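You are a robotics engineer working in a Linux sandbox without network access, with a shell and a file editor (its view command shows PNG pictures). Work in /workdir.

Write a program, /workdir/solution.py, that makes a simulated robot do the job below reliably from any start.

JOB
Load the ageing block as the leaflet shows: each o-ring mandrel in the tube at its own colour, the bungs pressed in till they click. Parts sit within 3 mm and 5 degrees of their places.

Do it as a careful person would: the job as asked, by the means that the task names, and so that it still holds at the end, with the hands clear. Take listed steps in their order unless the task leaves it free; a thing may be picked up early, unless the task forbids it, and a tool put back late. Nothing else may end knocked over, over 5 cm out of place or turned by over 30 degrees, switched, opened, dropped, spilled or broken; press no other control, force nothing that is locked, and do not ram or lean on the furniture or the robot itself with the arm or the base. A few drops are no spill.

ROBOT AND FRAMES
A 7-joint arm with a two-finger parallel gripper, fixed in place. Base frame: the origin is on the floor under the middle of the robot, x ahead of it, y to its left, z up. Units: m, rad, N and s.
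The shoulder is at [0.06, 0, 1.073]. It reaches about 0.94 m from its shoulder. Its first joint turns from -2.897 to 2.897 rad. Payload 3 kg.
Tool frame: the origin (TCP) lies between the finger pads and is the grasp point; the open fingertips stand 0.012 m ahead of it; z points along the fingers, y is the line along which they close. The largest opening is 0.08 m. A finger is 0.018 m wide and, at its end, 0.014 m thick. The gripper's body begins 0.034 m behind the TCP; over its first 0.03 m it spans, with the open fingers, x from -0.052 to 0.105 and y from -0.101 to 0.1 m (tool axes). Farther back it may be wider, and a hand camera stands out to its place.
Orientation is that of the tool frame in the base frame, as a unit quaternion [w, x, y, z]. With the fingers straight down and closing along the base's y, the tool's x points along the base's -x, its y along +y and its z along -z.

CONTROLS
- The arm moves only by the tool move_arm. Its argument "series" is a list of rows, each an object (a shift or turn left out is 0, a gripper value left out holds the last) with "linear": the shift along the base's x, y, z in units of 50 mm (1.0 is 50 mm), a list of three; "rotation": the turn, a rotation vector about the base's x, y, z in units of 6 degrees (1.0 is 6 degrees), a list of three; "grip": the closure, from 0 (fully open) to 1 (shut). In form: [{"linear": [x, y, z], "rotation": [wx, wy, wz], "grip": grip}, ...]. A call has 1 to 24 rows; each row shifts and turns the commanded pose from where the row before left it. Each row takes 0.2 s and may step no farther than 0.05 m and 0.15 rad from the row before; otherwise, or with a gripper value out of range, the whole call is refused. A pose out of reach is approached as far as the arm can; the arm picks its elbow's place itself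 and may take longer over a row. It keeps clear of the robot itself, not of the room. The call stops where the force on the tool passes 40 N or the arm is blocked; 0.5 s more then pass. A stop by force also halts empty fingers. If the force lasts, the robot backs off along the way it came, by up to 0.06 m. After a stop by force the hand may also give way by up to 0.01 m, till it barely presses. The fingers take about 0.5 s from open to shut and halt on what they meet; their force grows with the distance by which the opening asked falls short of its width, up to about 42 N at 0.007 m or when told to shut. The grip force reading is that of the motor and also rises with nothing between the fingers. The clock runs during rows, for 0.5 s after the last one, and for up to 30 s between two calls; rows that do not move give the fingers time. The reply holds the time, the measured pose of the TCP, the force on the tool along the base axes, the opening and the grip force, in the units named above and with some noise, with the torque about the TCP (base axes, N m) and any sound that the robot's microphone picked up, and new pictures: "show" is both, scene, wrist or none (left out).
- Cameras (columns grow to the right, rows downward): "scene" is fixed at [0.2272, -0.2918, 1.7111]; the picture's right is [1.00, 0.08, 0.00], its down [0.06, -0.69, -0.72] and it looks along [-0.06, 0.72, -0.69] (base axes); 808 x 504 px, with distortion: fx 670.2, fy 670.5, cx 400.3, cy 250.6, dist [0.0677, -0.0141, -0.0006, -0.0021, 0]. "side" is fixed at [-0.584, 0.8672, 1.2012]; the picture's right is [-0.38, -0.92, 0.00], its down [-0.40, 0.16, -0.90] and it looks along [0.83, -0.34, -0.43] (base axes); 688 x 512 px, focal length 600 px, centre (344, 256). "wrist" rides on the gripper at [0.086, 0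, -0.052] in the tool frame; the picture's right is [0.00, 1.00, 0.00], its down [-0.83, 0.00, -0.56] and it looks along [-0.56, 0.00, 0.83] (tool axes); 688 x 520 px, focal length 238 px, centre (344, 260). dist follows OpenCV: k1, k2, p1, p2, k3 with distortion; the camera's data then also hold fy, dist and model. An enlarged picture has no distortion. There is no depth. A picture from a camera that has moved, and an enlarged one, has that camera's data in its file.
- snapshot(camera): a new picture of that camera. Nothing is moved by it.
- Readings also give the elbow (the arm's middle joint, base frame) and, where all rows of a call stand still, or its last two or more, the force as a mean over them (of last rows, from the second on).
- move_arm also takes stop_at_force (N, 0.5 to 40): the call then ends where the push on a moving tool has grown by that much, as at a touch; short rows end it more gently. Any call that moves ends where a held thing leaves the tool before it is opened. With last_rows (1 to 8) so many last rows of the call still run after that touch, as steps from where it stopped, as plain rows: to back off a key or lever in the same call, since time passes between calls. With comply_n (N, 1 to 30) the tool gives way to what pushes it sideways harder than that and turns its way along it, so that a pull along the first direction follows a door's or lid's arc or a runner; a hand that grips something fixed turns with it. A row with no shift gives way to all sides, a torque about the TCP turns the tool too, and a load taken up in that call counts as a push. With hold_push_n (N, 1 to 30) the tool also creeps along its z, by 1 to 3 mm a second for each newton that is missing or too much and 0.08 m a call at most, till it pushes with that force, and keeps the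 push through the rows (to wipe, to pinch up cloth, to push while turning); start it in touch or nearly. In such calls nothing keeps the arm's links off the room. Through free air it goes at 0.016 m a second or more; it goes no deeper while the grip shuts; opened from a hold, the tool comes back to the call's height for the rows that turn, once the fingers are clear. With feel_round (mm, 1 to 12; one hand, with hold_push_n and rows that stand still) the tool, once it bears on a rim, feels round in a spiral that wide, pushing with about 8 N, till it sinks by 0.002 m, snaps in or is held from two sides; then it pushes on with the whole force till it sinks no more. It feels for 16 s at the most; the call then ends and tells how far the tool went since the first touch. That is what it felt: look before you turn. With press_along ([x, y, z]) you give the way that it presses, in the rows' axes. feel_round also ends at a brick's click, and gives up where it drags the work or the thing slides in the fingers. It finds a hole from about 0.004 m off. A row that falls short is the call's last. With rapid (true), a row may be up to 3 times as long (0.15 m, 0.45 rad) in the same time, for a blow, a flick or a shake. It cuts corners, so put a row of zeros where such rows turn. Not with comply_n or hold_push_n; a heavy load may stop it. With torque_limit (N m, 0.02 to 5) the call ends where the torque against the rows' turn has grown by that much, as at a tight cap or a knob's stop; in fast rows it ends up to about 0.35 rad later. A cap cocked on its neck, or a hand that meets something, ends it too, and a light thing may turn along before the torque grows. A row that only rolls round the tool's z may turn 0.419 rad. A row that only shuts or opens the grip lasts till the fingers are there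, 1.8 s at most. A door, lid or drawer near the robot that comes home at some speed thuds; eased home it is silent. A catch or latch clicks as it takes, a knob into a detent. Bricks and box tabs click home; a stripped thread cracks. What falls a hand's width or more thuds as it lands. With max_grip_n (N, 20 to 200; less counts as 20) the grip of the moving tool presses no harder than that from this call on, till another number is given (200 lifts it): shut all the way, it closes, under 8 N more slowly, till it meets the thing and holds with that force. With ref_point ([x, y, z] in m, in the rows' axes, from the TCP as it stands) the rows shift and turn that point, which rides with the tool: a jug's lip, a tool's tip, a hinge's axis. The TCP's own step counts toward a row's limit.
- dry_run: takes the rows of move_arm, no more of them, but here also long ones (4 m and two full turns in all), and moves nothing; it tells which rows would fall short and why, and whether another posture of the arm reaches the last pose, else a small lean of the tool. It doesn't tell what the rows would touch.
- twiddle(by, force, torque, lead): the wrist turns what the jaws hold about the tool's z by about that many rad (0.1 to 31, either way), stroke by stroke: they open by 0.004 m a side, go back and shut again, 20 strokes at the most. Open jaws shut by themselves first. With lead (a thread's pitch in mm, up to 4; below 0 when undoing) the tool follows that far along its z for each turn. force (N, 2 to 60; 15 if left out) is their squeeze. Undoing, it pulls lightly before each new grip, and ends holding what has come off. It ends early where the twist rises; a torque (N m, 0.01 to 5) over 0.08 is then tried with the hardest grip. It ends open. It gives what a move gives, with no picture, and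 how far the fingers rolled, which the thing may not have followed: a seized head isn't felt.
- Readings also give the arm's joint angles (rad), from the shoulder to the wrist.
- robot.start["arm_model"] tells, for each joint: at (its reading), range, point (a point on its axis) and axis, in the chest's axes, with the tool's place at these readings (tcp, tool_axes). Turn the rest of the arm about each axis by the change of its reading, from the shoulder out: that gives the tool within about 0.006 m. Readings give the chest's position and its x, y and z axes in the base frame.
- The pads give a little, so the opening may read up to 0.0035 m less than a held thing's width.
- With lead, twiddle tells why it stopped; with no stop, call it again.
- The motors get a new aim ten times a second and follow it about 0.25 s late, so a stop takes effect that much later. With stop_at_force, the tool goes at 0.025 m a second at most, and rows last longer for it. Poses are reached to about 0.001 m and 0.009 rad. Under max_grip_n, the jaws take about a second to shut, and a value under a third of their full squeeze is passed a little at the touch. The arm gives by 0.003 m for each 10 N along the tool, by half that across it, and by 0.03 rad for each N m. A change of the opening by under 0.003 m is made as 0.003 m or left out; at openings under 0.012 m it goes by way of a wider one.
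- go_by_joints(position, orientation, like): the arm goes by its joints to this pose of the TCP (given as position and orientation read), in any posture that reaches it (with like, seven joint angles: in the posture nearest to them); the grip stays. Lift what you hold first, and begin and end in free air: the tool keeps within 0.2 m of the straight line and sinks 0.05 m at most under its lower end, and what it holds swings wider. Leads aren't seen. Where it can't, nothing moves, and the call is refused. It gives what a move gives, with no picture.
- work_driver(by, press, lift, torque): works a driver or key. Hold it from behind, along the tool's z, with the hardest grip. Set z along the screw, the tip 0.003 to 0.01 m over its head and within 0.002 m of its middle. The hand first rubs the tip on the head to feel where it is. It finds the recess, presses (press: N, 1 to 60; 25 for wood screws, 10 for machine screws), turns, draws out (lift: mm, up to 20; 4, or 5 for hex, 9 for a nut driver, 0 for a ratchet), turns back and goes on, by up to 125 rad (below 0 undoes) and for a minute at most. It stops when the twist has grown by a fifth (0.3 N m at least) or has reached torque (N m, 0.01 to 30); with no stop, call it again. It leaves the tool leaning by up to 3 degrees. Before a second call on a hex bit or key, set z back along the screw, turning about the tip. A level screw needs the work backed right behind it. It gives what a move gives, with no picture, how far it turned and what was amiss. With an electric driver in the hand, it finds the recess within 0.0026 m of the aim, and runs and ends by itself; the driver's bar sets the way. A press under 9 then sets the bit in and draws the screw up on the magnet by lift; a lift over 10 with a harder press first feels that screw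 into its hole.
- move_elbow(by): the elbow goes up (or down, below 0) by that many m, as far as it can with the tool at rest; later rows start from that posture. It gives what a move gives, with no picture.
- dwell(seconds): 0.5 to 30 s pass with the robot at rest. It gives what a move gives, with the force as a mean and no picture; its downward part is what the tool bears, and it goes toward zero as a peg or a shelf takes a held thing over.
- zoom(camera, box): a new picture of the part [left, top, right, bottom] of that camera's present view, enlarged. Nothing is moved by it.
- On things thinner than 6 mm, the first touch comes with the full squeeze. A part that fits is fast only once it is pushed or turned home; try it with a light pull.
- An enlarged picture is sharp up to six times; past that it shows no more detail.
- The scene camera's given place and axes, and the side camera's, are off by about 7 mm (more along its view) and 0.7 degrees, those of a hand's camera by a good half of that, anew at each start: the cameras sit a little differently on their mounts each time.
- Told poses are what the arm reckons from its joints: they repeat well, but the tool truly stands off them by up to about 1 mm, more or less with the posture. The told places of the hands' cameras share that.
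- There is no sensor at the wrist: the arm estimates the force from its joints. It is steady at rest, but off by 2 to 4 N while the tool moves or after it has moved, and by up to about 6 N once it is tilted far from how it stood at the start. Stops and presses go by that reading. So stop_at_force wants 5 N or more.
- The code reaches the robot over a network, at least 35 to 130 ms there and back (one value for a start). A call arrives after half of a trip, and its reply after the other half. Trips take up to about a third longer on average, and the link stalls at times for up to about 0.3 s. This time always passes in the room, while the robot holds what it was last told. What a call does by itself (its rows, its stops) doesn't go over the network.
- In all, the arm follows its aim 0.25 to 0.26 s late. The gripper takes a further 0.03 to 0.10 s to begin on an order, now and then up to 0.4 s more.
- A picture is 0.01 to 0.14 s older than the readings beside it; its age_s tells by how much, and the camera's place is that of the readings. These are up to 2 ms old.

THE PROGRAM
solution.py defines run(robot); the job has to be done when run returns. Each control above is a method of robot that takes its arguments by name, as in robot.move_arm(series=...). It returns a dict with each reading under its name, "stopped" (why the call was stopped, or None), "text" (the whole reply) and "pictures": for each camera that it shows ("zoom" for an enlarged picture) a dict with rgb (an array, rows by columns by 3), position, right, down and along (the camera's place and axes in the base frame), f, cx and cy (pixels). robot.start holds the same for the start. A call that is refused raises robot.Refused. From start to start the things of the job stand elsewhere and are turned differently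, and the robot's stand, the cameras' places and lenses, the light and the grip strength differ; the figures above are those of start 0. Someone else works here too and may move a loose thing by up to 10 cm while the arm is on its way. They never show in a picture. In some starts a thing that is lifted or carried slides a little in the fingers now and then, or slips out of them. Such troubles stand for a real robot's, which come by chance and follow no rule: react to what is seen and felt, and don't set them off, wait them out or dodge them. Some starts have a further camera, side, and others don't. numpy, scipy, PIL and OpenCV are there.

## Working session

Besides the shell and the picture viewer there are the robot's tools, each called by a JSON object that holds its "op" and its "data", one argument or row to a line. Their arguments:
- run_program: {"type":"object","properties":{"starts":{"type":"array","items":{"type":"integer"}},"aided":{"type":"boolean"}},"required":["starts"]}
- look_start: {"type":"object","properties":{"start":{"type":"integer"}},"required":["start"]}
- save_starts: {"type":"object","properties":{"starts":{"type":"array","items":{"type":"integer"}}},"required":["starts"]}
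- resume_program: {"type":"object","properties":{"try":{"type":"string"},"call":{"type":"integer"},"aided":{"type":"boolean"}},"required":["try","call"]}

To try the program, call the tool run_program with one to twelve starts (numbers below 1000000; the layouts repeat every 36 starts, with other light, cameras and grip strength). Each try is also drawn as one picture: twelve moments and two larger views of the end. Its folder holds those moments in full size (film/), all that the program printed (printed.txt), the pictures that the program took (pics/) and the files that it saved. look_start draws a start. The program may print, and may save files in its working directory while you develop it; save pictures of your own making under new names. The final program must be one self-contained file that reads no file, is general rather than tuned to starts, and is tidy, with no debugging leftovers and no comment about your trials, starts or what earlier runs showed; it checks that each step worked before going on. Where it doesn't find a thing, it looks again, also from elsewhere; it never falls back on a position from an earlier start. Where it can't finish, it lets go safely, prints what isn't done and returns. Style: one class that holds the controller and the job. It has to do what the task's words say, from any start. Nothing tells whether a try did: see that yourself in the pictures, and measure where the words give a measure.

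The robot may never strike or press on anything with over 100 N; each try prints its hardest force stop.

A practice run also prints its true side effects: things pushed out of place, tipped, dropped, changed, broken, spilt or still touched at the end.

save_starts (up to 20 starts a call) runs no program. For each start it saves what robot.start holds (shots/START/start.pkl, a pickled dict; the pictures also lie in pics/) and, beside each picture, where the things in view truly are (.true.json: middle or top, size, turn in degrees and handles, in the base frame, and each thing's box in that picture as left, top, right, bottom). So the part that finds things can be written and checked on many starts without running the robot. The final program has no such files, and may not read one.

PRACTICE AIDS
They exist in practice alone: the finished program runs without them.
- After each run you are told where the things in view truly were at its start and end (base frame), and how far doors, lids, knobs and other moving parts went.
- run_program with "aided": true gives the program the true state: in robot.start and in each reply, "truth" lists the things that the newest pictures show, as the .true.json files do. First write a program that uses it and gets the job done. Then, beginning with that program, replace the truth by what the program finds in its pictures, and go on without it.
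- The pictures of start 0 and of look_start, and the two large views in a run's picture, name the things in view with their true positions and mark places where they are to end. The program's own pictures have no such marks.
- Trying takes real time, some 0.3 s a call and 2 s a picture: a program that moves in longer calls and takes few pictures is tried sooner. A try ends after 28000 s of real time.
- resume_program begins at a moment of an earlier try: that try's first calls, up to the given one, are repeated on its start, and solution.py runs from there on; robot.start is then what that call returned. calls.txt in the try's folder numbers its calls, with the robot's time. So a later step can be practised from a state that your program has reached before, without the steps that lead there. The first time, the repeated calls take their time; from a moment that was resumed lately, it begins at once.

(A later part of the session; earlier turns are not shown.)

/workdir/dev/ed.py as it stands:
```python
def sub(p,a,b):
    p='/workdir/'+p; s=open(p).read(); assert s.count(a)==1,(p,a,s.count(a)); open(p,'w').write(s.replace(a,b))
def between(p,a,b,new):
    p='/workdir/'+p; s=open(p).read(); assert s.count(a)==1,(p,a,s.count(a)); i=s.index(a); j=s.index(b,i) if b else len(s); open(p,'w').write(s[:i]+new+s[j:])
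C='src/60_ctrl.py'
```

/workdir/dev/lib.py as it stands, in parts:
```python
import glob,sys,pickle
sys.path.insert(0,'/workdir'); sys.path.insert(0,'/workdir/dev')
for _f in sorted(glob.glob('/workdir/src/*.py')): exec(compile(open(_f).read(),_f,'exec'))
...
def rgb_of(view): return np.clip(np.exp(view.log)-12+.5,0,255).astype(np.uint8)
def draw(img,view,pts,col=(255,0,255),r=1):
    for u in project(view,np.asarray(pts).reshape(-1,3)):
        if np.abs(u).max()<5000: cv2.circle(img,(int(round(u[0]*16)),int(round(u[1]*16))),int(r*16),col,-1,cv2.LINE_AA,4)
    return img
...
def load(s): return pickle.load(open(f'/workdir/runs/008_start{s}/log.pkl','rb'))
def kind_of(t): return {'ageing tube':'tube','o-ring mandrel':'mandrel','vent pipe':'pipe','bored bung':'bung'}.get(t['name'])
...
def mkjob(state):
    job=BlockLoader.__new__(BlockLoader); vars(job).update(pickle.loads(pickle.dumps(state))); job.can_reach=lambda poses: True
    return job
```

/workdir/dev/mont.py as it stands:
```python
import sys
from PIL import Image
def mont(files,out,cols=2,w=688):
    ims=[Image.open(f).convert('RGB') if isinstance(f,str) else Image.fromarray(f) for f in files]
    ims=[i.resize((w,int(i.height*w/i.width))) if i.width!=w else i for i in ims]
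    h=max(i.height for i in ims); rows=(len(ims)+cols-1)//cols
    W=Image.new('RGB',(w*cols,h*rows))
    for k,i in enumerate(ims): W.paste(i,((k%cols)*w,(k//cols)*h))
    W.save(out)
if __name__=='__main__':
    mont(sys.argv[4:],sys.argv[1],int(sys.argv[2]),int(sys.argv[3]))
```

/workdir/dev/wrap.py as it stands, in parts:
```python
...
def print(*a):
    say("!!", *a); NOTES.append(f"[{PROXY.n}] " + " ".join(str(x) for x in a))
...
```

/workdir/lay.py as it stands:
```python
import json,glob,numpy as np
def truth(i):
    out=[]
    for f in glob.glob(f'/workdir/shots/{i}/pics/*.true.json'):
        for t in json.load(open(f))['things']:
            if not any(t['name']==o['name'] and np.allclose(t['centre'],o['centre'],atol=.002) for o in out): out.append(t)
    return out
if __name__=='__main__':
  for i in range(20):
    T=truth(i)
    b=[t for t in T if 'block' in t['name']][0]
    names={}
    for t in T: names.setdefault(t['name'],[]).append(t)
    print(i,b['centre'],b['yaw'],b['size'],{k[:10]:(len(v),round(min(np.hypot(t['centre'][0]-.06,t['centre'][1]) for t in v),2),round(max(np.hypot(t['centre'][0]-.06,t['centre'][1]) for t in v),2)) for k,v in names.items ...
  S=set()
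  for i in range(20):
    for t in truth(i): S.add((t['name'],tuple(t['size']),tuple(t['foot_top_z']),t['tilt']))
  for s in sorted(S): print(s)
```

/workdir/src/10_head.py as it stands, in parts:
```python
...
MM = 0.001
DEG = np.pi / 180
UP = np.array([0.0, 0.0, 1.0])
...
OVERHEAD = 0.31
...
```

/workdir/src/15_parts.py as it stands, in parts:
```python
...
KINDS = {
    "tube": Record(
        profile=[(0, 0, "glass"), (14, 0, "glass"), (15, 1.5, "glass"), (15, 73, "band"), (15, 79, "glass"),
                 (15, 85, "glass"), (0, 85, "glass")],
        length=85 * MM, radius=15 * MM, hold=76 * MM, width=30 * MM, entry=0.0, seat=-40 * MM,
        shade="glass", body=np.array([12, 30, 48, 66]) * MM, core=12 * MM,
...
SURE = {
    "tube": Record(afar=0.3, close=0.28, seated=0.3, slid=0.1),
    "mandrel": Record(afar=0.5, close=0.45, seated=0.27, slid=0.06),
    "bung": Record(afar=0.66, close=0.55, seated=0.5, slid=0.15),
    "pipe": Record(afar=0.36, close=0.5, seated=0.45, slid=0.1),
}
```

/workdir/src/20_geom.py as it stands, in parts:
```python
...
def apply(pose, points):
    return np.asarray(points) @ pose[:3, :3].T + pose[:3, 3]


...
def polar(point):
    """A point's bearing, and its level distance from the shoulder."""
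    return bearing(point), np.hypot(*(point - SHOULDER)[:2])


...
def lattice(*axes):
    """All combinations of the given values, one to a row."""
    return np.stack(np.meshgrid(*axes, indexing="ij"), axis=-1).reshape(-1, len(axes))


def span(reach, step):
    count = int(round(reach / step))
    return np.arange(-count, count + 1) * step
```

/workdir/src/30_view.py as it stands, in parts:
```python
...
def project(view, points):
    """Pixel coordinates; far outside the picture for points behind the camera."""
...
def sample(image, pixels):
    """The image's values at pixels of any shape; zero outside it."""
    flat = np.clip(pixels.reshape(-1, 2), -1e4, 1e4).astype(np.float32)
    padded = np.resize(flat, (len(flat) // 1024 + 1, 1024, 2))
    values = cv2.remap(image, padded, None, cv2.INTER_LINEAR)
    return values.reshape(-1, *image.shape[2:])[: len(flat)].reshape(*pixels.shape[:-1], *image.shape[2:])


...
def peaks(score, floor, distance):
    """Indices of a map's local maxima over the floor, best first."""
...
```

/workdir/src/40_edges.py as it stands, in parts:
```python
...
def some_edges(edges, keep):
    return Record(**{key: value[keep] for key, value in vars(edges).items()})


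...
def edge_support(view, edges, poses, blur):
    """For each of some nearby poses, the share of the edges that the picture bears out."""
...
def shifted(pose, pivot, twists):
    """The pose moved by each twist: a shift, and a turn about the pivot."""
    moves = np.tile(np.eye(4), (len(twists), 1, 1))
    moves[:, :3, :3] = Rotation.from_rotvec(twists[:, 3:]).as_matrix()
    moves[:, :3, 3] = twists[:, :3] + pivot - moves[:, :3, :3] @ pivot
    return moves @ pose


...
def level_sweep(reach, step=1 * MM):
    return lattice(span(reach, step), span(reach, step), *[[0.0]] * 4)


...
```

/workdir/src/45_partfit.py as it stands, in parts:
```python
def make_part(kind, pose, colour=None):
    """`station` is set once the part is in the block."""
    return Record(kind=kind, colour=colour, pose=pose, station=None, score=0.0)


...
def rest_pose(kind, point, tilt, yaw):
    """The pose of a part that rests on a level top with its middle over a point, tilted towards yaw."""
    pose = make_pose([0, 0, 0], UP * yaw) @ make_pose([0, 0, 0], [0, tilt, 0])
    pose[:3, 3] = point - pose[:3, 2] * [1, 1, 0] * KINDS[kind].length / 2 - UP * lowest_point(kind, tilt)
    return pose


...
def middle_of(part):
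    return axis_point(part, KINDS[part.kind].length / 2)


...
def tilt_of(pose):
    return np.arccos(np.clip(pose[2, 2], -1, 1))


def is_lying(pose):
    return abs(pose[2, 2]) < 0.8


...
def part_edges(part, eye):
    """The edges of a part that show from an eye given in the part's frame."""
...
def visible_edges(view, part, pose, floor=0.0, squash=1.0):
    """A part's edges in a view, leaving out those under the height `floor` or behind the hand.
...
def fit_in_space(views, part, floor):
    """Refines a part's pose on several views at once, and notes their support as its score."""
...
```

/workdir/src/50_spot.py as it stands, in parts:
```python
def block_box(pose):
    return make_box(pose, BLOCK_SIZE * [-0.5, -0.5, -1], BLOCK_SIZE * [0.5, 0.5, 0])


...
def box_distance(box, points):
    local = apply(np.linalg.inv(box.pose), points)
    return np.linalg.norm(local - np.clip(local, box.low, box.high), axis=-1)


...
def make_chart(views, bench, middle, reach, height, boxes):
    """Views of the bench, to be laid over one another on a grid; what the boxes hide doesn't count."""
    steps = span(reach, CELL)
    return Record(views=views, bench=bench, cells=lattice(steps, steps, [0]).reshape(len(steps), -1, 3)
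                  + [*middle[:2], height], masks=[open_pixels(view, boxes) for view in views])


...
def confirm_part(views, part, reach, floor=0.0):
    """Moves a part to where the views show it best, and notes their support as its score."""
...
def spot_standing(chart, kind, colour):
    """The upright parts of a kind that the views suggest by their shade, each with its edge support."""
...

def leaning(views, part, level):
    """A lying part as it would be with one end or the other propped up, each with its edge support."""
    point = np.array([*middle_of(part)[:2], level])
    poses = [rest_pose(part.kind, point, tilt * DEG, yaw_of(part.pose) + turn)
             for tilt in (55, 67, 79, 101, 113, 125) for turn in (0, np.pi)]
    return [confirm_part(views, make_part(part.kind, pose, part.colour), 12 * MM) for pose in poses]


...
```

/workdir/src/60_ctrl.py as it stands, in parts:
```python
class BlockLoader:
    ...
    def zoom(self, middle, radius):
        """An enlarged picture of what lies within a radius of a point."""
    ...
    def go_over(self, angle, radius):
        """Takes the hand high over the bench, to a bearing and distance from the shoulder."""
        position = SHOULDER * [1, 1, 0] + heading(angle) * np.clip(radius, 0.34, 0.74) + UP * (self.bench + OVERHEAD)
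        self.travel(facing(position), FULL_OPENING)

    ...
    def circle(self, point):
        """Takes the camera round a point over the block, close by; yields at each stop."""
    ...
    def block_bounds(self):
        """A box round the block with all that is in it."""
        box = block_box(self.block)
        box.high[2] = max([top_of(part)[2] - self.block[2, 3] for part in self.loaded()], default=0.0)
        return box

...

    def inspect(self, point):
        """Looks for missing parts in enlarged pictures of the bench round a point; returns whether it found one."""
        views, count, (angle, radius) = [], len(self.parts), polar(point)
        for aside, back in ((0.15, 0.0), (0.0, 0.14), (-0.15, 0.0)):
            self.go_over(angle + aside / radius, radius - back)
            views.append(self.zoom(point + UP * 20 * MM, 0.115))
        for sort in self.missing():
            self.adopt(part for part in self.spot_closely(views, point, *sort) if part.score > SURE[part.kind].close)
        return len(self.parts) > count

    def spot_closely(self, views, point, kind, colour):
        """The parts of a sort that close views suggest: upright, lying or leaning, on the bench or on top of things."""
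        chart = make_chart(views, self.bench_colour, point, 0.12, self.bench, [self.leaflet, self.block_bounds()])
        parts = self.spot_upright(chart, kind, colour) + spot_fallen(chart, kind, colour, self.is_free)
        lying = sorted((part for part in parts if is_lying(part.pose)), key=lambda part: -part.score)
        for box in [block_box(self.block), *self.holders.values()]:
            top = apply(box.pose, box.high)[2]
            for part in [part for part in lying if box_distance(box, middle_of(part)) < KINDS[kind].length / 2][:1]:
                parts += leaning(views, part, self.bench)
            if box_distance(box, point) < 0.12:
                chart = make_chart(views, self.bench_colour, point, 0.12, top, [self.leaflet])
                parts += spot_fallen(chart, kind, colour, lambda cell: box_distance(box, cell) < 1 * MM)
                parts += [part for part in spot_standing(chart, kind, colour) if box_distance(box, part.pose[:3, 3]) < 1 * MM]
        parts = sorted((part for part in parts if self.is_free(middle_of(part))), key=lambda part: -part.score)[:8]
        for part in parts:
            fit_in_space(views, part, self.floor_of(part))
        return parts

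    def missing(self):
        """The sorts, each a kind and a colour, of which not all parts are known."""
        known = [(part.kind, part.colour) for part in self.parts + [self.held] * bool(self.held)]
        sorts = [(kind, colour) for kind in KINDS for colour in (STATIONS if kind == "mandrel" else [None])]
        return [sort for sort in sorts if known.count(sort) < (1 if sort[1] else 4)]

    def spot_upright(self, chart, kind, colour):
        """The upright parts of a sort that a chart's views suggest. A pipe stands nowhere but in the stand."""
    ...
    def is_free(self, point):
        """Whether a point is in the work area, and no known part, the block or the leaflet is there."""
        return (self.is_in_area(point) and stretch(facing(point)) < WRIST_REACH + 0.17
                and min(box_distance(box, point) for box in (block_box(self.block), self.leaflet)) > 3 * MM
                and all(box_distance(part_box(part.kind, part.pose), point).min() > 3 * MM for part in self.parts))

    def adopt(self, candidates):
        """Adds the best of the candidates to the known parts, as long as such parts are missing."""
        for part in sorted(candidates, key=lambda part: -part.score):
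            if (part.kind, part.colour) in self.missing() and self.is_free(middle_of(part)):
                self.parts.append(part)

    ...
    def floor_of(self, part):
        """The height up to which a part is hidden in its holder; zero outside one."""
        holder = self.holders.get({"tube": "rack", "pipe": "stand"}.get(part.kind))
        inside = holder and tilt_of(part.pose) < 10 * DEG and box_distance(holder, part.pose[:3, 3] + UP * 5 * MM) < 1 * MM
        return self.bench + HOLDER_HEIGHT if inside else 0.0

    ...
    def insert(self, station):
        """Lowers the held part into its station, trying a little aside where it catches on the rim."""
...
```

{"op": "run_program", "data": {
  "starts": [3,4,7,9],
  "aided": true
}}

```text
start 3: the program ran to its end; ended at 410 s after 297 calls; force stops 0; side effects: none; picture: runs/020_start3/film.png
truly, at the start (base frame, m): ageing block middle [0.635, 0.273, 0.757], turned -42.0 degrees; ageing tube middle [0.491, 0.429, 0.772], turned -129.0 degrees; ageing tube middle [0.429, 0.437, 0.772], turned 116.0 degrees; ageing tube middle [0.421, 0.526, 0.772], turned 91.0 degrees; ageing tube middle [0.622, 0.461, 0.776], turned 4.0 degrees; o-ring mandrel middle [0.635, 0.092, 0.762], turned -174.0 degrees; o-ring mandrel middle [0.583, -0.059, 0.762], turned -2.0 degrees; o-ring mandrel middle [0.672, 0.042, 0.762], turned -160.0 degrees; o-ring mandrel middle [0.495, -0.033, 0.762], turned 11.0 degrees; vent pipe middle [0.509, 0.108, 0.766], turned -2.0 degrees; vent pipe middle [0.508, 0.062, 0.766], turned -2.0 degrees; vent pipe middle [0.555, 0.106, 0.766], turned -2.0 degrees; vent pipe middle [0.554, 0.06, 0.766], turned -2.0 degrees; bored bung middle [0.416, 0.305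, 0.742], turned 2.0 degrees; bored bung middle [0.47, 0.337, 0.742], turned 9.0 degrees; bored bung middle [0.456, 0.242, 0.742], turned -175.0 degrees
truly, at the end (base frame, m): ageing block middle [0.635, 0.273, 0.757], turned -42.0 degrees; ageing tube middle [0.492, 0.428, 0.773], turned -129.0 degrees; ageing tube middle [0.429, 0.437, 0.772], turned 116.0 degrees; ageing tube middle [0.421, 0.525, 0.773], turned 91.0 degrees; ageing tube middle [0.623, 0.461, 0.777], turned 4.0 degrees; o-ring mandrel middle [0.61, 0.214, 0.741], turned -157.0 degrees; o-ring mandrel middle [0.618, -0.03, 0.741], turned -52.0 degrees; o-ring mandrel middle [0.707, 0.086, 0.741], turned 141.0 degrees; o-ring mandrel middle [0.495, -0.033, 0.762], turned 11.0 degrees; vent pipe middle [0.568, 0.24, 0.737], turned -23.0 degrees; vent pipe middle [0.542, -0.058, 0.737], turned -74.0 degrees; vent pipe middle [0.556, 0.108, 0.766], turned -54.0 degrees; vent pipe middle [0.668, 0.146, 0.737], turned -57.0 degrees; bored bung middle [0.422, 0.32, 0.744], turned -10.0 degrees; bored bung middle [0.47, 0.337, 0.742], turned 9.0 degrees; bored bung middle [0.455, 0.241, 0.742], turned -172.0 degrees

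loaded 0 clicked 0 calls 297 real 319

start 4: the program ran to its end; ended at 377 s after 273 calls; force stops 0; side effects: ab vent3 on the floor; picture: runs/020_start4/film.png
truly, at the start (base frame, m): ageing block middle [0.249, -0.575, 0.757], turned 0.0 degrees; ageing tube middle [0.531, -0.332, 0.772], turned -25.0 degrees; ageing tube middle [0.319, -0.465, 0.772], turned -39.0 degrees; ageing tube middle [0.606, -0.483, 0.772], turned -20.0 degrees; ageing tube middle [0.411, -0.478, 0.776], turned -103.0 degrees; o-ring mandrel middle [-0.058, -0.575, 0.762], turned -33.0 degrees; o-ring mandrel middle [0.053, -0.493, 0.762], turned 78.0 degrees; o-ring mandrel middle [-0.012, -0.447, 0.762], turned -63.0 degrees; o-ring mandrel middle [-0.073, -0.434, 0.762], turned -100.0 degrees; vent pipe middle [0.183, -0.447, 0.766], turned -80.0 degrees; vent pipe middle [0.137, -0.455, 0.766], turned -80.0 degrees; vent pipe middle [0.191, -0.492, 0.766], turned -80.0 degrees; vent pipe middle [0.146, -0.5, 0.766], turned -80.0 degrees; bored bung middle [0.342, -0.358, 0.742], turned -41.0 degrees; bored bung middle [0.258, -0.369, 0.742], turned -123.0 degrees; bored bung middle [0.067, -0.312, 0.742], turned 62.0 degrees
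truly, at the end (base frame, m): ageing block middle [0.249, -0.575, 0.757], turned 0.0 degrees; ageing tube middle [0.531, -0.332, 0.772], turned -25.0 degrees; ageing tube middle [0.239, -0.55, 0.828], turned -56.0 degrees; ageing tube middle [0.583, -0.432, 0.745], turned 25.0 degrees; ageing tube middle [0.411, -0.478, 0.776], turned -103.0 degrees; o-ring mandrel middle [-0.023, -0.576, 0.741], turned -95.0 degrees; o-ring mandrel middle [0.142, -0.449, 0.741], turned 86.0 degrees; o-ring mandrel middle [-0.022, -0.52, 0.762], turned 50.0 degrees; o-ring mandrel middle [-0.073, -0.434, 0.762], turned -100.0 degrees; vent pipe middle [0.276, -0.482, 0.747], turned 69.0 degrees; vent pipe middle [0.078, -0.452, 0.737], turned 124.0 degrees; vent pipe middle [0.288, -0.513, 0.737], turned -79.0 degrees; vent pipe middle [-0.51, -0.977, 0.007], turned 18.0 degrees; bored bung middle [0.346, -0.342, 0.744], turned -27.0 degrees; bored bung middle [0.279, -0.391, 0.744], turned -157.0 degrees; bored bung middle [0.028, -0.362, 0.742], turned 55.0 degrees

loaded 0 clicked 0 calls 273 real 312

start 7: the program ran to its end; ended at 427 s after 290 calls; force stops 0; side effects: none; picture: runs/020_start7/film.png
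truly, at the start (base frame, m): ageing block middle [0.22, 0.656, 0.757], turned -35.0 degrees; ageing tube middle [-0.111, 0.676, 0.776], turned 57.0 degrees; ageing tube middle [0.083, 0.636, 0.772], turned -141.0 degrees; ageing tube middle [0.013, 0.8, 0.772], turned -176.0 degrees; ageing tube middle [0.082, 0.76, 0.772], turned 91.0 degrees; o-ring mandrel middle [0.338, 0.523, 0.762], turned 89.0 degrees; o-ring mandrel middle [0.261, 0.346, 0.762], turned -27.0 degrees; o-ring mandrel middle [0.344, 0.36, 0.762], turned 130.0 degrees; o-ring mandrel middle [0.244, 0.284, 0.762], turned -74.0 degrees; vent pipe middle [0.374, 0.46, 0.766], turned 26.0 degrees; vent pipe middle [0.395, 0.418, 0.766], turned 26.0 degrees; vent pipe middle [0.416, 0.48, 0.766], turned 26.0 degrees; vent pipe middle [0.436, 0.439, 0.766], turned 26.0 degrees; bored bung middle [0.045, 0.557, 0.742], turned 81.0 degrees; bored bung middle [0.12, 0.527, 0.742], turned -110.0 degrees; bored bung middle [0.24, 0.484, 0.742], turned 175.0 degrees
truly, at the end (base frame, m): ageing block middle [0.22, 0.656, 0.757], turned -35.0 degrees; ageing tube middle [-0.112, 0.675, 0.777], turned 55.0 degrees; ageing tube middle [0.083, 0.636, 0.773], turned -138.0 degrees; ageing tube middle [0.013, 0.8, 0.772], turned -176.0 degrees; ageing tube middle [0.186, 0.699, 0.828], turned 79.0 degrees; o-ring mandrel middle [0.269, 0.479, 0.741], turned 14.0 degrees; o-ring mandrel middle [0.293, 0.363, 0.741], turned -65.0 degrees; o-ring mandrel middle [0.396, 0.331, 0.741], turned 59.0 degrees; o-ring mandrel middle [0.244, 0.284, 0.762], turned -74.0 degrees; vent pipe middle [0.36, 0.509, 0.737], turned 95.0 degrees; vent pipe middle [0.414, 0.56, 0.737], turned -161.0 degrees; vent pipe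 middle [0.394, 0.583, 0.737], turned 20.0 degrees; vent pipe middle [0.351, 0.577, 0.737], turned 33.0 degrees; bored bung middle [0.045, 0.556, 0.742], turned 81.0 degrees; bored bung middle [0.12, 0.527, 0.742], turned -110.0 degrees; bored bung middle [0.24, 0.484, 0.742], turned -178.0 degrees

loaded 0 clicked 0 calls 290 real 328

start 9: the program ran to its end; ended at 319 s after 227 calls; force stops 0; side effects: none; picture: runs/020_start9/film.png
truly, at the start (base frame, m): ageing block middle [0.632, 0.249, 0.757], turned -118.0 degrees; ageing tube middle [0.458, 0.514, 0.772], turned -28.0 degrees; ageing tube middle [0.494, 0.346, 0.772], turned -132.0 degrees; ageing tube middle [0.645, 0.642, 0.772], turned -14.0 degrees; ageing tube middle [0.591, 0.432, 0.776], turned 6.0 degrees; o-ring mandrel middle [0.466, -0.03, 0.762], turned 66.0 degrees; o-ring mandrel middle [0.422, 0.066, 0.762], turned -81.0 degrees; o-ring mandrel middle [0.527, -0.056, 0.762], turned 127.0 degrees; o-ring mandrel middle [0.476, -0.119, 0.762], turned -165.0 degrees; vent pipe middle [0.592, 0.066, 0.766], turned -13.0 degrees; vent pipe middle [0.582, 0.022, 0.766], turned -13.0 degrees; vent pipe middle [0.637, 0.056, 0.766], turned -13.0 degrees; vent pipe middle [0.627, 0.011, 0.766], turned -13.0 degrees; bored bung middle [0.499, 0.26, 0.742], turned 150.0 degrees; bored bung middle [0.433, 0.32, 0.742], turned 170.0 degrees; bored bung middle [0.51, 0.094, 0.742], turned -1.0 degrees
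truly, at the end (base frame, m): ageing block middle [0.632, 0.249, 0.757], turned -118.0 degrees; ageing tube middle [0.441, 0.469, 0.745], turned -84.0 degrees; ageing tube middle [0.494, 0.346, 0.773], turned -132.0 degrees; ageing tube middle [0.645, 0.642, 0.772], turned -14.0 degrees; ageing tube middle [0.591, 0.432, 0.776], turned 3.0 degrees; o-ring mandrel middle [0.515, -0.006, 0.741], turned -73.0 degrees; o-ring mandrel middle [0.433, 0.079, 0.762], turned -81.0 degrees; o-ring mandrel middle [0.587, -0.033, 0.75], turned -27.0 degrees; o-ring mandrel middle [0.476, -0.119, 0.762], turned -165.0 degrees; vent pipe middle [0.576, 0.055, 0.766], turned 66.0 degrees; vent pipe middle [0.587, 0.044, 0.759], turned -46.0 degrees; vent pipe middle [0.621, 0.05, 0.766], turned -2.0 degrees; vent pipe middle [0.618, 0.004, 0.766], turned -24.0 degrees; bored bung middle [0.499, 0.26, 0.742], turned 150.0 degrees; bored bung middle [0.433, 0.32, 0.742], turned 170.0 degrees; bored bung middle [0.51, 0.094, 0.742], turned -1.0 degrees

loaded 0 clicked 0 calls 227 real 261
```

```bash
cd /workdir && cat >> dev/lib.py <<'E'
def falls(run):
    C=pickle.load(open(f'/workdir/runs/{run}/falls.pkl','rb'))
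    for c in C:
        c['run']=run
        c['views']=[Record(**{k:v for k,v in d.items() if k!='png'},slopes={},log=np.log(cv2.imdecode(np.frombuffer(d['png'],np.uint8),1).astype(np.float32)+12)) for d in c['views']]
    return C
E
ls -la runs/020_start*/falls.pkl; python3 - <<'E'
import sys; sys.path.insert(0,'dev')
from lib import *
ims=[]
for r in ('020_start4','020_start7','020_start9'):
    C=falls(r); print(r,[c['kind'] for c in C])
    c=[c for c in C if c['kind']=='pipe'][-1]
    for k,v in enumerate(c['views']):
        cv2.imwrite(f'/tmp/p_{r}_{k}.png',rgb_of(v)[:,:,::-1]); ims.append(f'/tmp/p_{r}_{k}.png')
print(v.log.shape)
print([t for t in c['truths'][0] if 'pipe' in t['name']][:2])
mont(ims,'/tmp/m.png',4,420)
E
```

```text
-rw-r--r-- 1 agent agent 25624465 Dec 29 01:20 runs/020_start3/falls.pkl
-rw-r--r-- 1 agent agent 18882776 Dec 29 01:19 runs/020_start4/falls.pkl
-rw-r--r-- 1 agent agent 22967743 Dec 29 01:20 runs/020_start7/falls.pkl
-rw-r--r-- 1 agent agent 17275455 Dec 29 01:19 runs/020_start9/falls.pkl
020_start4 ['pipe', 'pipe', 'pipe', 'pipe', 'bung', 'bung', 'bung', 'mandrel', 'mandrel', 'mandrel', 'tube', 'tube']
020_start7 ['pipe', 'pipe', 'pipe', 'pipe', 'bung', 'bung', 'bung', 'mandrel', 'mandrel', 'mandrel', 'tube', 'tube', 'tube']
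020_start9 ['pipe', 'pipe', 'bung', 'mandrel', 'mandrel', 'mandrel', 'tube', 'tube', 'tube']
(520, 688, 3)
[{'name': 'vent pipe', 'centre': [0.576, 0.055, 0.766], 'size': [0.014, 0.014, 0.062], 'yaw': 67.0, 'tilt': 0, 'foot_top_z': [0.735, 0.797]}, {'name': 'vent pipe', 'centre': [0.587, 0.044, 0.759], 'size': [0.014, 0.014, 0.062], 'yaw': -46.0, 'tilt': 90, 'foot_top_z': [0.749, 0.769]}]
```

View /tmp/m.png

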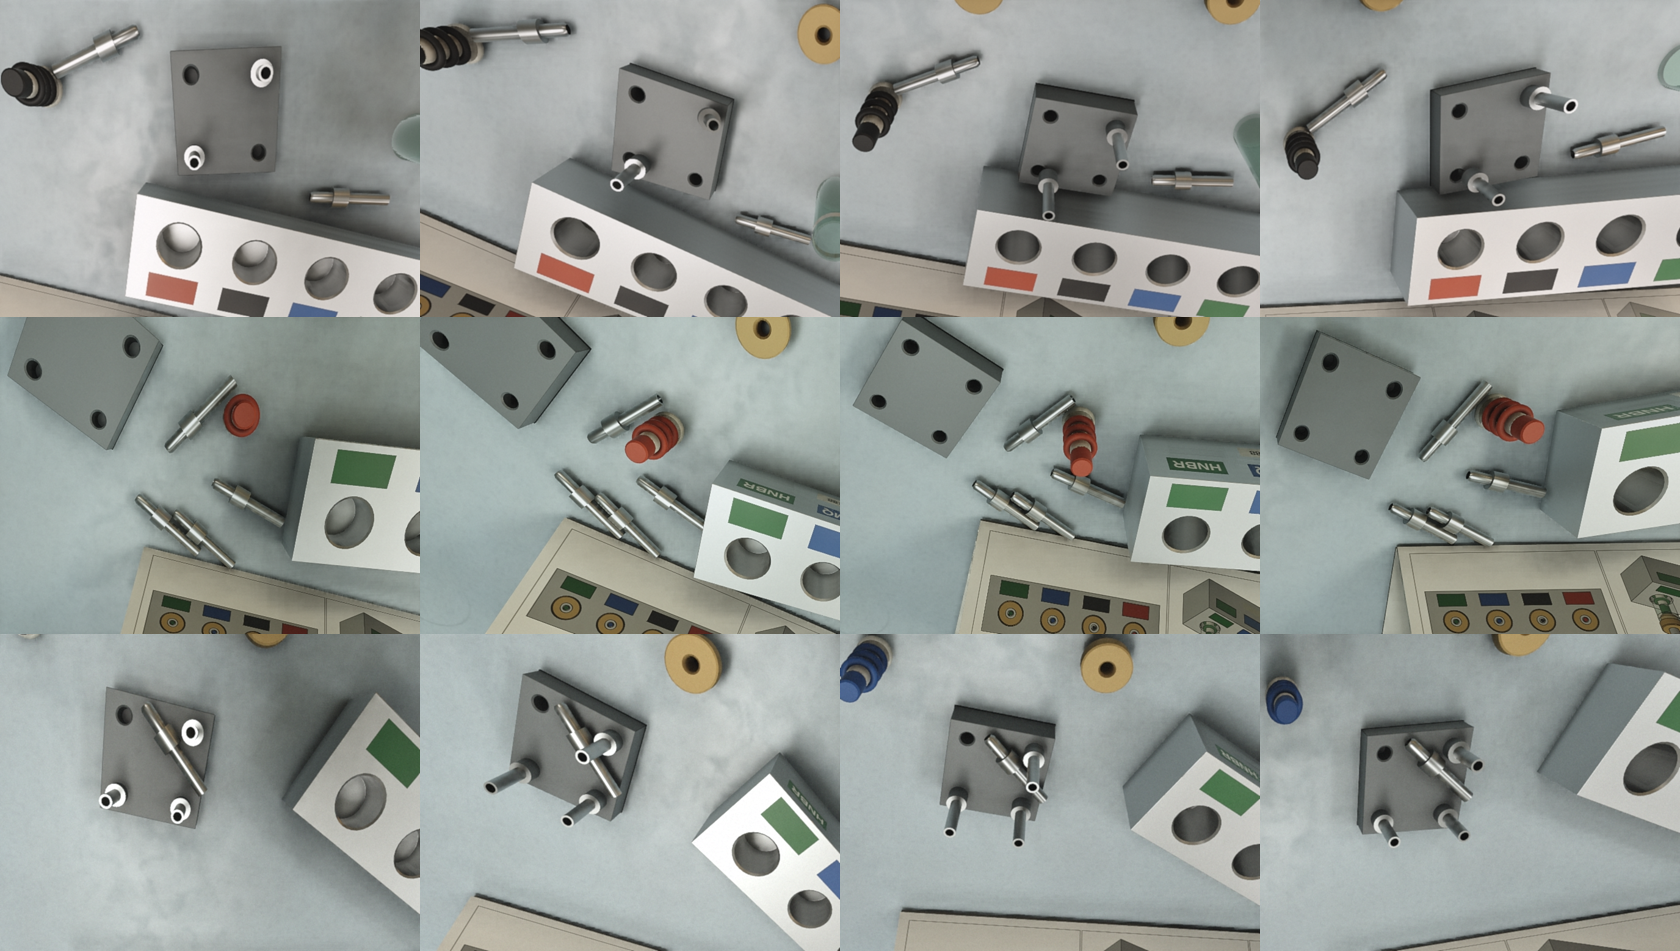

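```bash
cd /workdir && cat > dev/t31.py <<'E'
from lib import *
import time
def evaluate(c):
    job=mkjob(c['state']); kind=c['kind']
    T={tuple(t['centre']):t for T in c['truths'] for t in T if kind_of(t)==kind}
    T=[t for t in T.values() if all(np.linalg.norm(middle_of(p)-t['centre'])>.008 for p in job.parts if p.kind==kind)]
    t0=time.time(); P=sorted(job.spot_closely(c['views'],c['point'],kind,c['colour']),key=lambda p:-p.score); dt=time.time()-t0
    out=[]; used=set()
    for t in T:
        d=np.abs(np.array(t['centre'])-c['point'])[:2].max()
        if np.linalg.norm((np.array(t['centre'])-c['point'])[:2])>.16: out.append(f"far{d*1e3:.0f}"); continue
        near=[p for p in P if np.linalg.norm(middle_of(p)-t['centre'])<.012]
        used|={id(p) for p in near}
        s=f"[d{d*1e3:.0f} z{t['centre'][2]*1e3-730:.0f} t{t['tilt']}: "
        if near:
            p=near[0]; flips=[q.score for q in near if q.pose[:3,2]@p.pose[:3,2]<0.9]
            s+=f"{p.score:.2f} e{np.linalg.norm(middle_of(p)-t['centre'])*1e3:.1f} t{tilt_of(p.pose)/DEG:.0f}"+(f" alt{flips[0]:.2f}" if flips else '')
        else: s+='MISS'
        out.append(s+']')
    F=[p for p in P if id(p) not in used]
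    print(c['run'][9:],c['i'],kind,' '.join(out),'false',f"{F[0].score:.2f} t{tilt_of(F[0].pose)/DEG:.0f} z{middle_of(F[0])[2]*1e3-730:.0f}" if F else '-',f'{dt:.0f}s',flush=True)
    return P
if __name__=='__main__':
    for r in sorted(glob.glob('/workdir/runs/*/falls.pkl')):
        for i,c in enumerate(falls(r.split('/')[-2])):
            c['i']=i
            if c['kind'] in sys.argv[1:]: evaluate(c)
E
(python3 dev/t31.py pipe bung > /tmp/a.txt 2>&1) & python3 dev/t31.py mandrel tube | sort -k3,3 -s; wait; sort -k3,3 -s /tmp/a.txt
```

```text
3 7 mandrel [d10 z11 t91: 0.48 e1.0 t90 alt0.38] false 0.26 t67 z23 4s
3 8 mandrel far273 [d34 z11 t91: 0.47 e2.5 t89 alt0.32] false 0.30 t0 z33 4s
3 9 mandrel far171 [d73 z11 t91: MISS] [d43 z11 t91: 0.33 e2.0 t91 alt0.29] false 0.24 t0 z33 1s
4 7 mandrel [d35 z11 t91: 0.70 e0.9 t92 alt0.44] false 0.18 t0 z31 1s
4 8 mandrel [d154 z11 t91: MISS] [d87 z11 t91: 0.69 e0.9 t91 alt0.42] false 0.33 t123 z23 7s
4 9 mandrel [d111 z11 t91: MISS] [d133 z11 t91: MISS] [d55 z32 t180: 0.34 e3.6 t0] false 0.18 t90 z11 1s
7 7 mandrel [d96 z11 t91: 0.46 e2.1 t90 alt0.38] false 0.00 t0 z32 1s
7 8 mandrel [d133 z11 t91: 0.31 e3.6 t91] [d33 z11 t91: 0.57 e0.8 t92 alt0.32] false 0.33 t0 z32 4s
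7 9 mandrel [d70 z11 t91: MISS] [d54 z11 t91: MISS] [d86 z11 t91: 0.59 e1.2 t92 alt0.35] false 0.19 t0 z32 2s
9 3 mandrel [d53 z11 t91: 0.69 e0.8 t91 alt0.38] false 0.29 t0 z32 1s
9 4 mandrel [d97 z11 t91: MISS] [d13 z32 t0: 0.72 e0.6 t0] false 0.26 t0 z32 3s
9 5 mandrel [d50 z11 t91: MISS] far136 [d60 z20 t73: 0.63 e1.1 t75 alt0.38] false 0.38 t63 z26 3s
3 10 tube [d0 z47 t0: 0.33 e1.9 t0] false 0.14 t180 z65 3s
3 11 tube [d53 z43 t0: 0.30 e1.3 t0 alt0.11] [d149 z47 t0: MISS] false 0.15 t0 z65 3s
3 12 tube [d1 z43 t0: 0.29 e1.0 t0 alt0.21] [d96 z43 t0: 0.20 e1.1 t0] [d132 z47 t0: 0.32 e4.2 t0] false 0.26 t0 z65 4s
4 10 tube [d18 z98 t0: 0.46 e1.4 t0 alt0.24] false 0.12 t101 z23 3s
4 11 tube far367 [d52 z15 t90: 0.43 e0.9 t89 alt0.24] false 0.06 t180 z42 1s
7 10 tube [d1 z43 t0: 0.34 e2.3 t0 alt0.07] false 0.14 t126 z36 4s
7 11 tube [d1 z47 t0: 0.30 e1.8 t0] far194 false 0.17 t0 z64 3s
7 12 tube far340 [d145 z43 t0: MISS] [d42 z98 t0: 0.38 e2.3 t0 alt0.26] false 0.09 t90 z69 3s
9 6 tube [d1 z47 t0: 0.42 e0.9 t0] false 0.18 t91 z15 4s
9 7 tube [d1 z43 t0: 0.45 e1.0 t0] [d97 z47 t0: 0.46 e1.3 t0] false 0.39 t0 z64 3s
9 8 tube [d79 z15 t90: 0.36 e1.3 t89 alt0.25] [d96 z43 t0: 0.40 e1.0 t0 alt0.21] [d71 z46 t0: 0.43 e0.5 t0] false 0.18 t180 z64 5s
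3 4 bung [d15 z14 t67: 0.57 e1.3 t68 alt0.29] false - 2s
3 5 bung [d78 z14 t67: 0.59 e1.2 t67] [d2 z12 t0: 0.63 e1.5 t0 alt0.40] false - 4s
3 6 bung far188 [d109 z12 t0: 0.86 e0.9 t0 alt0.42] false 0.84 t0 z13 4s
4 4 bung [d80 z12 t180: 0.87 e1.0 t180 alt0.41] false - 2s
4 5 bung [d16 z14 t67: 0.78 e0.5 t68 alt0.40] far314 false - 3s
4 6 bung [d92 z14 t67: 0.74 e0.5 t68 alt0.35] [d43 z14 t67: 0.80 e0.7 t68 alt0.29] far242 false - 4s
7 4 bung [d2 z12 t0: 0.83 e1.1 t0 alt0.44] false - 2s
7 5 bung [d68 z12 t0: 0.71 e1.2 t0 alt0.39] false 0.71 t0 z12 4s
7 6 bung [d25 z12 t0: 0.68 e1.8 t0 alt0.40] far170 false 0.75 t0 z12 4s
9 2 bung  false 0.82 t180 z12 2s
3 0 pipe [d55 z7 t90: MISS] false 0.45 t93 z63 6s
3 1 pipe far178 [d1 z36 t0: 0.50 e1.5 t0] false 0.41 t69 z17 5s
3 2 pipe [d134 z7 t90: MISS] far163 [d3 z36 t0: 0.50 e1.7 t0] [d43 z36 t0: MISS] false 0.33 t85 z8 6s
3 3 pipe [d94 z7 t90: 0.52 e4.5 t81 alt0.42] far204 [d94 z36 t0: 0.59 e0.7 t0] [d18 z7 t90: MISS] false 0.32 t92 z6 6s
4 0 pipe [d22 z36 t0: 0.74 e0.8 t0] false 0.42 t91 z5 7s
4 1 pipe [d34 z36 t0: 0.77 e0.9 t0] [d27 z36 t0: 0.70 e1.0 t0] false 0.39 t93 z5 8s
4 2 pipe [d95 z36 t0: 0.73 e0.9 t0] [d108 z36 t0: 0.81 e0.8 t0] [d40 z7 t90: MISS] false 0.39 t103 z7 8s
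4 3 pipe [d57 z37 t2: MISS] [d83 z7 t90: 0.62 e1.0 t89 alt0.43] [d118 z7 t90: MISS] [d7 z37 t2: MISS] [d63 z43 t14: MISS] [d12 z37 t1: MISS] [d43 z36 t0: MISS] [d8 z41 t1: MISS] [d41 z37 t5: MISS] [d11 z43 t1: MISS] false 0.34 t102 z10 7s
7 0 pipe [d1 z36 t0: 0.64 e2.1 t0] false 0.40 t90 z6 7s
7 1 pipe [d59 z36 t0: 0.65 e1.5 t0] [d67 z7 t90: 0.57 e3.9 t89 alt0.50] false 0.36 t92 z4 7s
7 2 pipe [d89 z36 t0: 0.65 e1.5 t0] [d52 z7 t90: MISS] [d34 z7 t90: 0.44 e4.8 t94] false 0.45 t113 z16 7s
7 3 pipe [d33 z7 t90: MISS] [d48 z7 t90: MISS] [d39 z7 t90: MISS] [d33 z7 t90: MISS] false 0.35 t111 z18 7s
9 0 pipe [d1 z36 t0: 0.64 e0.8 t0] false 0.33 t125 z22 6s
9 1 pipe [d31 z36 t0: MISS] [d26 z29 t90: MISS] [d20 z36 t0: MISS] [d66 z36 t0: MISS] false 0.37 t55 z21 6s
```

```bash
cd /workdir && cat > dev/t32.py <<'E'
from lib import *
import time
def scan(view, kind, point, reach, count, blur=1.0*MM):
    sweep, yaws = level_sweep(reach, 2 * MM), np.arange(0, 360, 6) * DEG
    supports = []
    for yaw in yaws:
        pose = rest_pose(kind, point, 90 * DEG, yaw)
        edges = part_edges(make_part(kind, pose), apply(np.linalg.inv(pose), point+UP*.36))
        edges = some_edges(edges, slice(None, None, len(edges.points) // 40 + 1))
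        supports.append(edge_support(view, edges, shifted(pose, point, sweep), blur))
    side = len(span(reach, 2 * MM))
    S = np.array(supports).reshape(len(yaws), side, side)
    return [(S[:,i,j].max(), rest_pose(kind, point + sweep[i * side + j, :3], 90 * DEG, yaws[S[:, i, j].argmax()])) for i, j in peaks(S.max(0), 0.2, 5)[:count]]
if __name__=='__main__':
    ims=[]
    for r,i in (('020_start3',3),('020_start4',3),('020_start7',3),('020_start9',1),('020_start3',0),('020_start7',2)):
        c=falls(r)[i]; v=c['views'][0]; t=time.time(); R=scan(v,'pipe',c['point'],.11,10); print(r,i,round(time.time()-t),np.round([x[0] for x in R],2))
        img=rgb_of(v)
        for k,(s,pose) in enumerate(R):
            e=part_edges(make_part('pipe',pose),apply(np.linalg.inv(pose),v.eye)); draw(img,v,apply(pose,e.points),(255,0,255),.8)
            u=project(v,apply(pose,[0,0,.031])); cv2.putText(img,f'{k}:{s:.2f}',(int(u[0])+10,int(u[1])),0,.55,(255,255,0),2)
        cv2.imwrite(f'/tmp/s{len(ims)}.png',img[:,:,::-1]); ims.append(f'/tmp/s{len(ims)}.png')
    print(len(e.points))
    mont(ims,'/tmp/m.png',3,600)
E
python3 dev/t32.py
```

```text
020_start3 3 4 [0.6  0.57 0.54 0.52 0.52 0.51 0.51 0.51 0.49 0.47]
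020_start4 3 5 [0.55 0.49 0.48 0.47 0.47 0.47 0.47 0.47 0.46 0.44]
020_start7 3 4 [0.66 0.6  0.58 0.57 0.57 0.56 0.53 0.52 0.51 0.48]
020_start9 1 4 [0.53 0.48 0.48 0.47 0.43 0.43 0.38 0.38 0.37 0.37]
020_start3 0 4 [0.56 0.55 0.53 0.53 0.53 0.51 0.51 0.5  0.49 0.46]
020_start7 2 4 [0.62 0.62 0.61 0.59 0.54 0.51 0.5  0.44 0.43 0.43]
169
```

View /tmp/m.png

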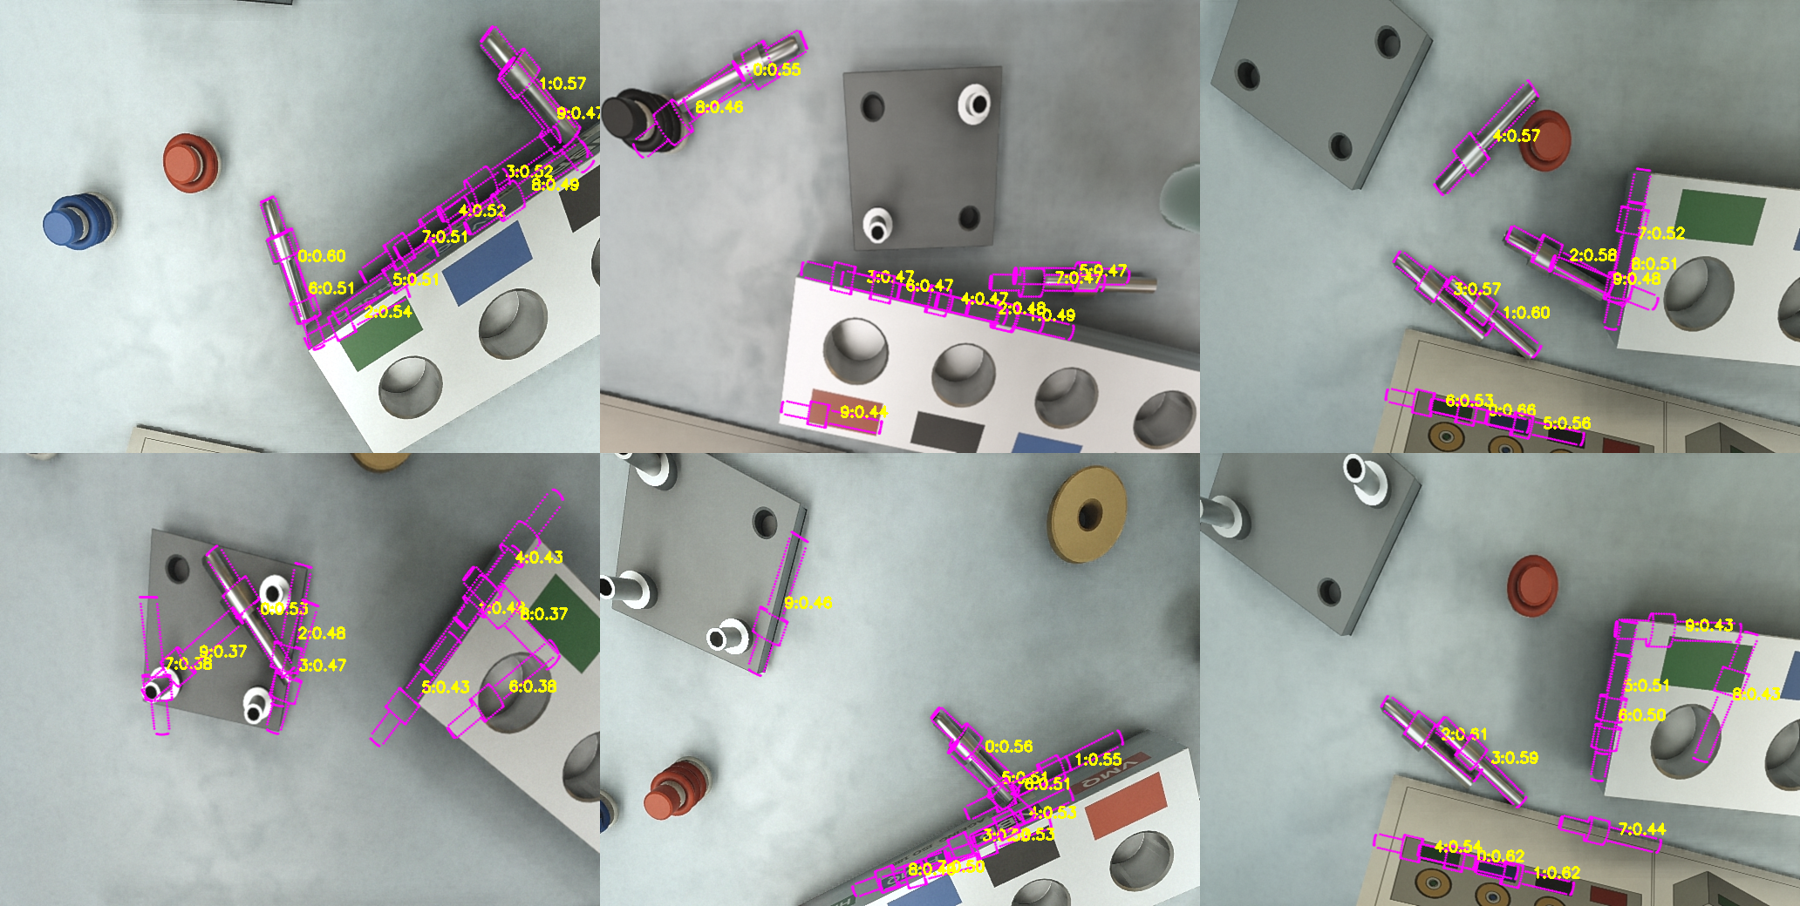

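```bash
cd /workdir && python3 - <<'E'
import sys; sys.path.insert(0,'/workdir/dev')
from ed import *
sub('src/50_spot.py','def leaning(','''def scan_lying(chart, kind, colour, is_free):
    """The lying parts of a kind that their outlines in a small chart's first view suggest, each with its support."""
    view, point = chart.views[0], chart.cells.mean((0, 1))
    steps, yaws = span(np.ptp(chart.cells[..., 0]) / 2, 2 * MM), np.arange(0, 360, 6) * DEG
    sweep, supports = lattice(steps, steps, *[[0.0]] * 4), []
    for yaw in yaws:
        pose = rest_pose(kind, point, 90 * DEG, yaw)
        edges = part_edges(make_part(kind, pose, colour), apply(np.linalg.inv(pose), point + UP * OVERHEAD))
        sparse = some_edges(edges, slice(None, None, len(edges.points) // 40 + 1))
        supports.append(edge_support(view, sparse, shifted(pose, point, sweep), 1 * MM))
    places, best = point + sweep[:, :3], np.argmax(supports, axis=0)
    score = np.max(supports, axis=0) * sample(chart.masks[0], project(view, places + UP * KINDS[kind].radius))
    found = [i * len(steps) + j for i, j in peaks(score.reshape(len(steps), -1), 0.15, 4)]
    poses = [rest_pose(kind, places[index], KINDS[kind].falls[0] * DEG, yaws[best[index]] + turn)
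             for index in [index for index in found if is_free(places[index])][:8] for turn in (0, np.pi)]
    return [confirm_part(chart.views, make_part(kind, pose, colour), 9 * MM) for pose in poses]


def leaning(''')
between(C,'    def inspect(','    def missing(','''    def inspect(self, point):
        """Looks for missing parts in enlarged pictures of the bench round a point; returns whether it found one."""
        views, count, (angle, radius) = [], len(self.parts), polar(point)
        for aside, ahead in ((0.0, 0.06), (0.16, -0.04), (0.0, -0.14), (-0.16, -0.04)):
            self.go_over(angle + aside / radius, radius + ahead)
            views.append(self.zoom(point + UP * 20 * MM, 0.115))
        for sort in self.missing():
            self.adopt(part for part in self.spot_closely(views, point, *sort) if part.score > SURE[part.kind].found)
        return len(self.parts) > count

    def spot_closely(self, views, point, kind, colour):
        """The parts of a sort that close views suggest: upright, lying or leaning, on the bench or on top of things."""
        spot_lying = scan_lying if kind == "pipe" else spot_fallen
        for view in views:
            view.screens = view.screens + [block_box(self.block)]
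        chart = make_chart(views, self.bench_colour, point, 0.12, self.bench, [self.leaflet, self.block_bounds()])
        parts = self.spot_upright(chart, kind, colour) + spot_lying(chart, kind, colour, self.is_free)
        lying = sorted((part for part in parts if is_lying(part.pose)), key=lambda part: -part.score)
        for box in [block_box(self.block), *self.holders.values()]:
            for part in [part for part in lying if box_distance(box, middle_of(part)) < KINDS[kind].length / 2][:4:2]:
                parts += leaning(views, part, self.bench)
            if box_distance(box, point) < 0.12:
                chart = make_chart(views, self.bench_colour, point, 0.12, apply(box.pose, box.high)[2], [self.leaflet])
                parts += spot_lying(chart, kind, colour, lambda cell: box_distance(box, cell) < 1 * MM)
                parts += [part for part in spot_standing(chart, kind, colour) if box_distance(box, part.pose[:3, 3]) < 1 * MM]
        parts = sorted((part for part in parts if self.is_free(middle_of(part))), key=lambda part: -part.score)[:12]
        for part in parts:
            fit_in_space(views, part, self.floor_of(part))
        return parts

''')
s=open('/workdir/dev/t31.py').read()
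s=s.replace("if kind_of(t)==kind}","if kind_of(t)==kind}\n    if len(T)>5: return").replace("    for t in T:\n        d=","    for t in T:\n        if kind=='mandrel' and min([np.linalg.norm(middle_of(p)-t['centre']) for p in P]+[1])>.012 and len(T)>1: continue\n        d=")
open('/workdir/dev/t31.py','w').write(s)
E
python3 dev/t31.py pipe
```

```text
3 0 pipe [d55 z7 t90: 0.52 e3.2 t94 alt0.51] false 0.44 t94 z7 20s
3 1 pipe far178 [d1 z36 t0: 0.50 e1.5 t0] false 0.40 t102 z10 14s
3 2 pipe [d134 z7 t90: 0.46 e7.1 t97 alt0.28] far163 [d3 z36 t0: 0.50 e1.7 t0] [d43 z36 t0: MISS] false 0.35 t102 z10 18s
3 3 pipe [d94 z7 t90: 0.49 e1.8 t90 alt0.43] far204 [d94 z36 t0: 0.59 e0.7 t0] [d18 z7 t90: 0.50 e1.4 t94 alt0.48] false 0.40 t66 z15 22s
4 0 pipe [d22 z36 t0: 0.74 e0.8 t0] false 0.43 t93 z5 24s
4 1 pipe [d34 z36 t0: 0.77 e0.9 t0] [d27 z36 t0: 0.70 e1.0 t0] false 0.42 t95 z6 25s
4 2 pipe [d95 z36 t0: 0.73 e0.9 t0] [d108 z36 t0: 0.81 e0.8 t0] [d40 z7 t90: 0.58 e2.6 t96 alt0.47] false 0.53 t104 z11 24s
7 0 pipe [d1 z36 t0: 0.64 e2.1 t0] false 0.39 t126 z20 17s
7 1 pipe [d59 z36 t0: 0.65 e1.5 t0] [d67 z7 t90: 0.58 e2.8 t92 alt0.53] false 0.43 t92 z9 22s
7 2 pipe [d89 z36 t0: 0.65 e1.5 t0] [d52 z7 t90: 0.53 e4.8 t92 alt0.53] [d34 z7 t90: 0.49 e5.0 t90 alt0.48] false 0.38 t91 z7 22s
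7 3 pipe [d33 z7 t90: 0.49 e2.7 t91 alt0.42] [d48 z7 t90: 0.58 e4.8 t89 alt0.55] [d39 z7 t90: 0.51 e2.7 t92 alt0.49] [d33 z7 t90: 0.55 e3.7 t91 alt0.47] false 0.40 t94 z7 21s
9 0 pipe [d1 z36 t0: 0.64 e0.8 t0] false 0.37 t124 z21 22s
9 1 pipe [d31 z36 t0: MISS] [d26 z29 t90: 0.52 e2.4 t91 alt0.47] [d20 z36 t0: MISS] [d66 z36 t0: MISS] false 0.44 t112 z16 23s
```

```bash
cd /workdir && cat > dev/t33.py <<'E'
from lib import *
from t31 import evaluate
ims=[]
for r,i in (('020_start3',0),('020_start7',1),('020_start4',2),('020_start9',1)):
    c=falls(r)[i]; c['i']=i; P=evaluate(c); p=[p for p in P if is_lying(p.pose)][0]
    pickle.dump(p,open(f'/tmp/pp_{r}_{i}.pkl','wb'))
    for v in c['views']:
        u=project(v,middle_of(p)); img=rgb_of(v); M=np.array([[3,0,210-3*u[0]],[0,3,210-3*u[1]]]); big=cv2.warpAffine(img,M,(420,420),flags=cv2.INTER_CUBIC)
        e=visible_edges(v,p,p.pose)
        for q in project(v,apply(p.pose,e.points))[::2]: cv2.circle(big,tuple(np.round(M@[*q,1]).astype(int).tolist()),1,(255,0,255),-1)
        cv2.imwrite(f'/tmp/s{len(ims)}.png',big[:,:,::-1]); ims.append(f'/tmp/s{len(ims)}.png')
mont(ims,'/tmp/m.png',4,420)
E
python3 dev/t33.py
```

```text
3 0 pipe [d55 z7 t90: 0.52 e3.2 t94 alt0.51] false 0.44 t94 z7 21s
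7 1 pipe [d59 z36 t0: 0.65 e1.5 t0] [d67 z7 t90: 0.58 e2.8 t92 alt0.53] false 0.43 t92 z9 21s
4 2 pipe [d95 z36 t0: 0.73 e0.9 t0] [d108 z36 t0: 0.81 e0.8 t0] [d40 z7 t90: 0.58 e2.6 t96 alt0.47] false 0.53 t104 z11 21s
9 1 pipe [d31 z36 t0: MISS] [d26 z29 t90: 0.52 e2.4 t91 alt0.47] [d20 z36 t0: MISS] [d66 z36 t0: MISS] false 0.44 t112 z16 23s
```

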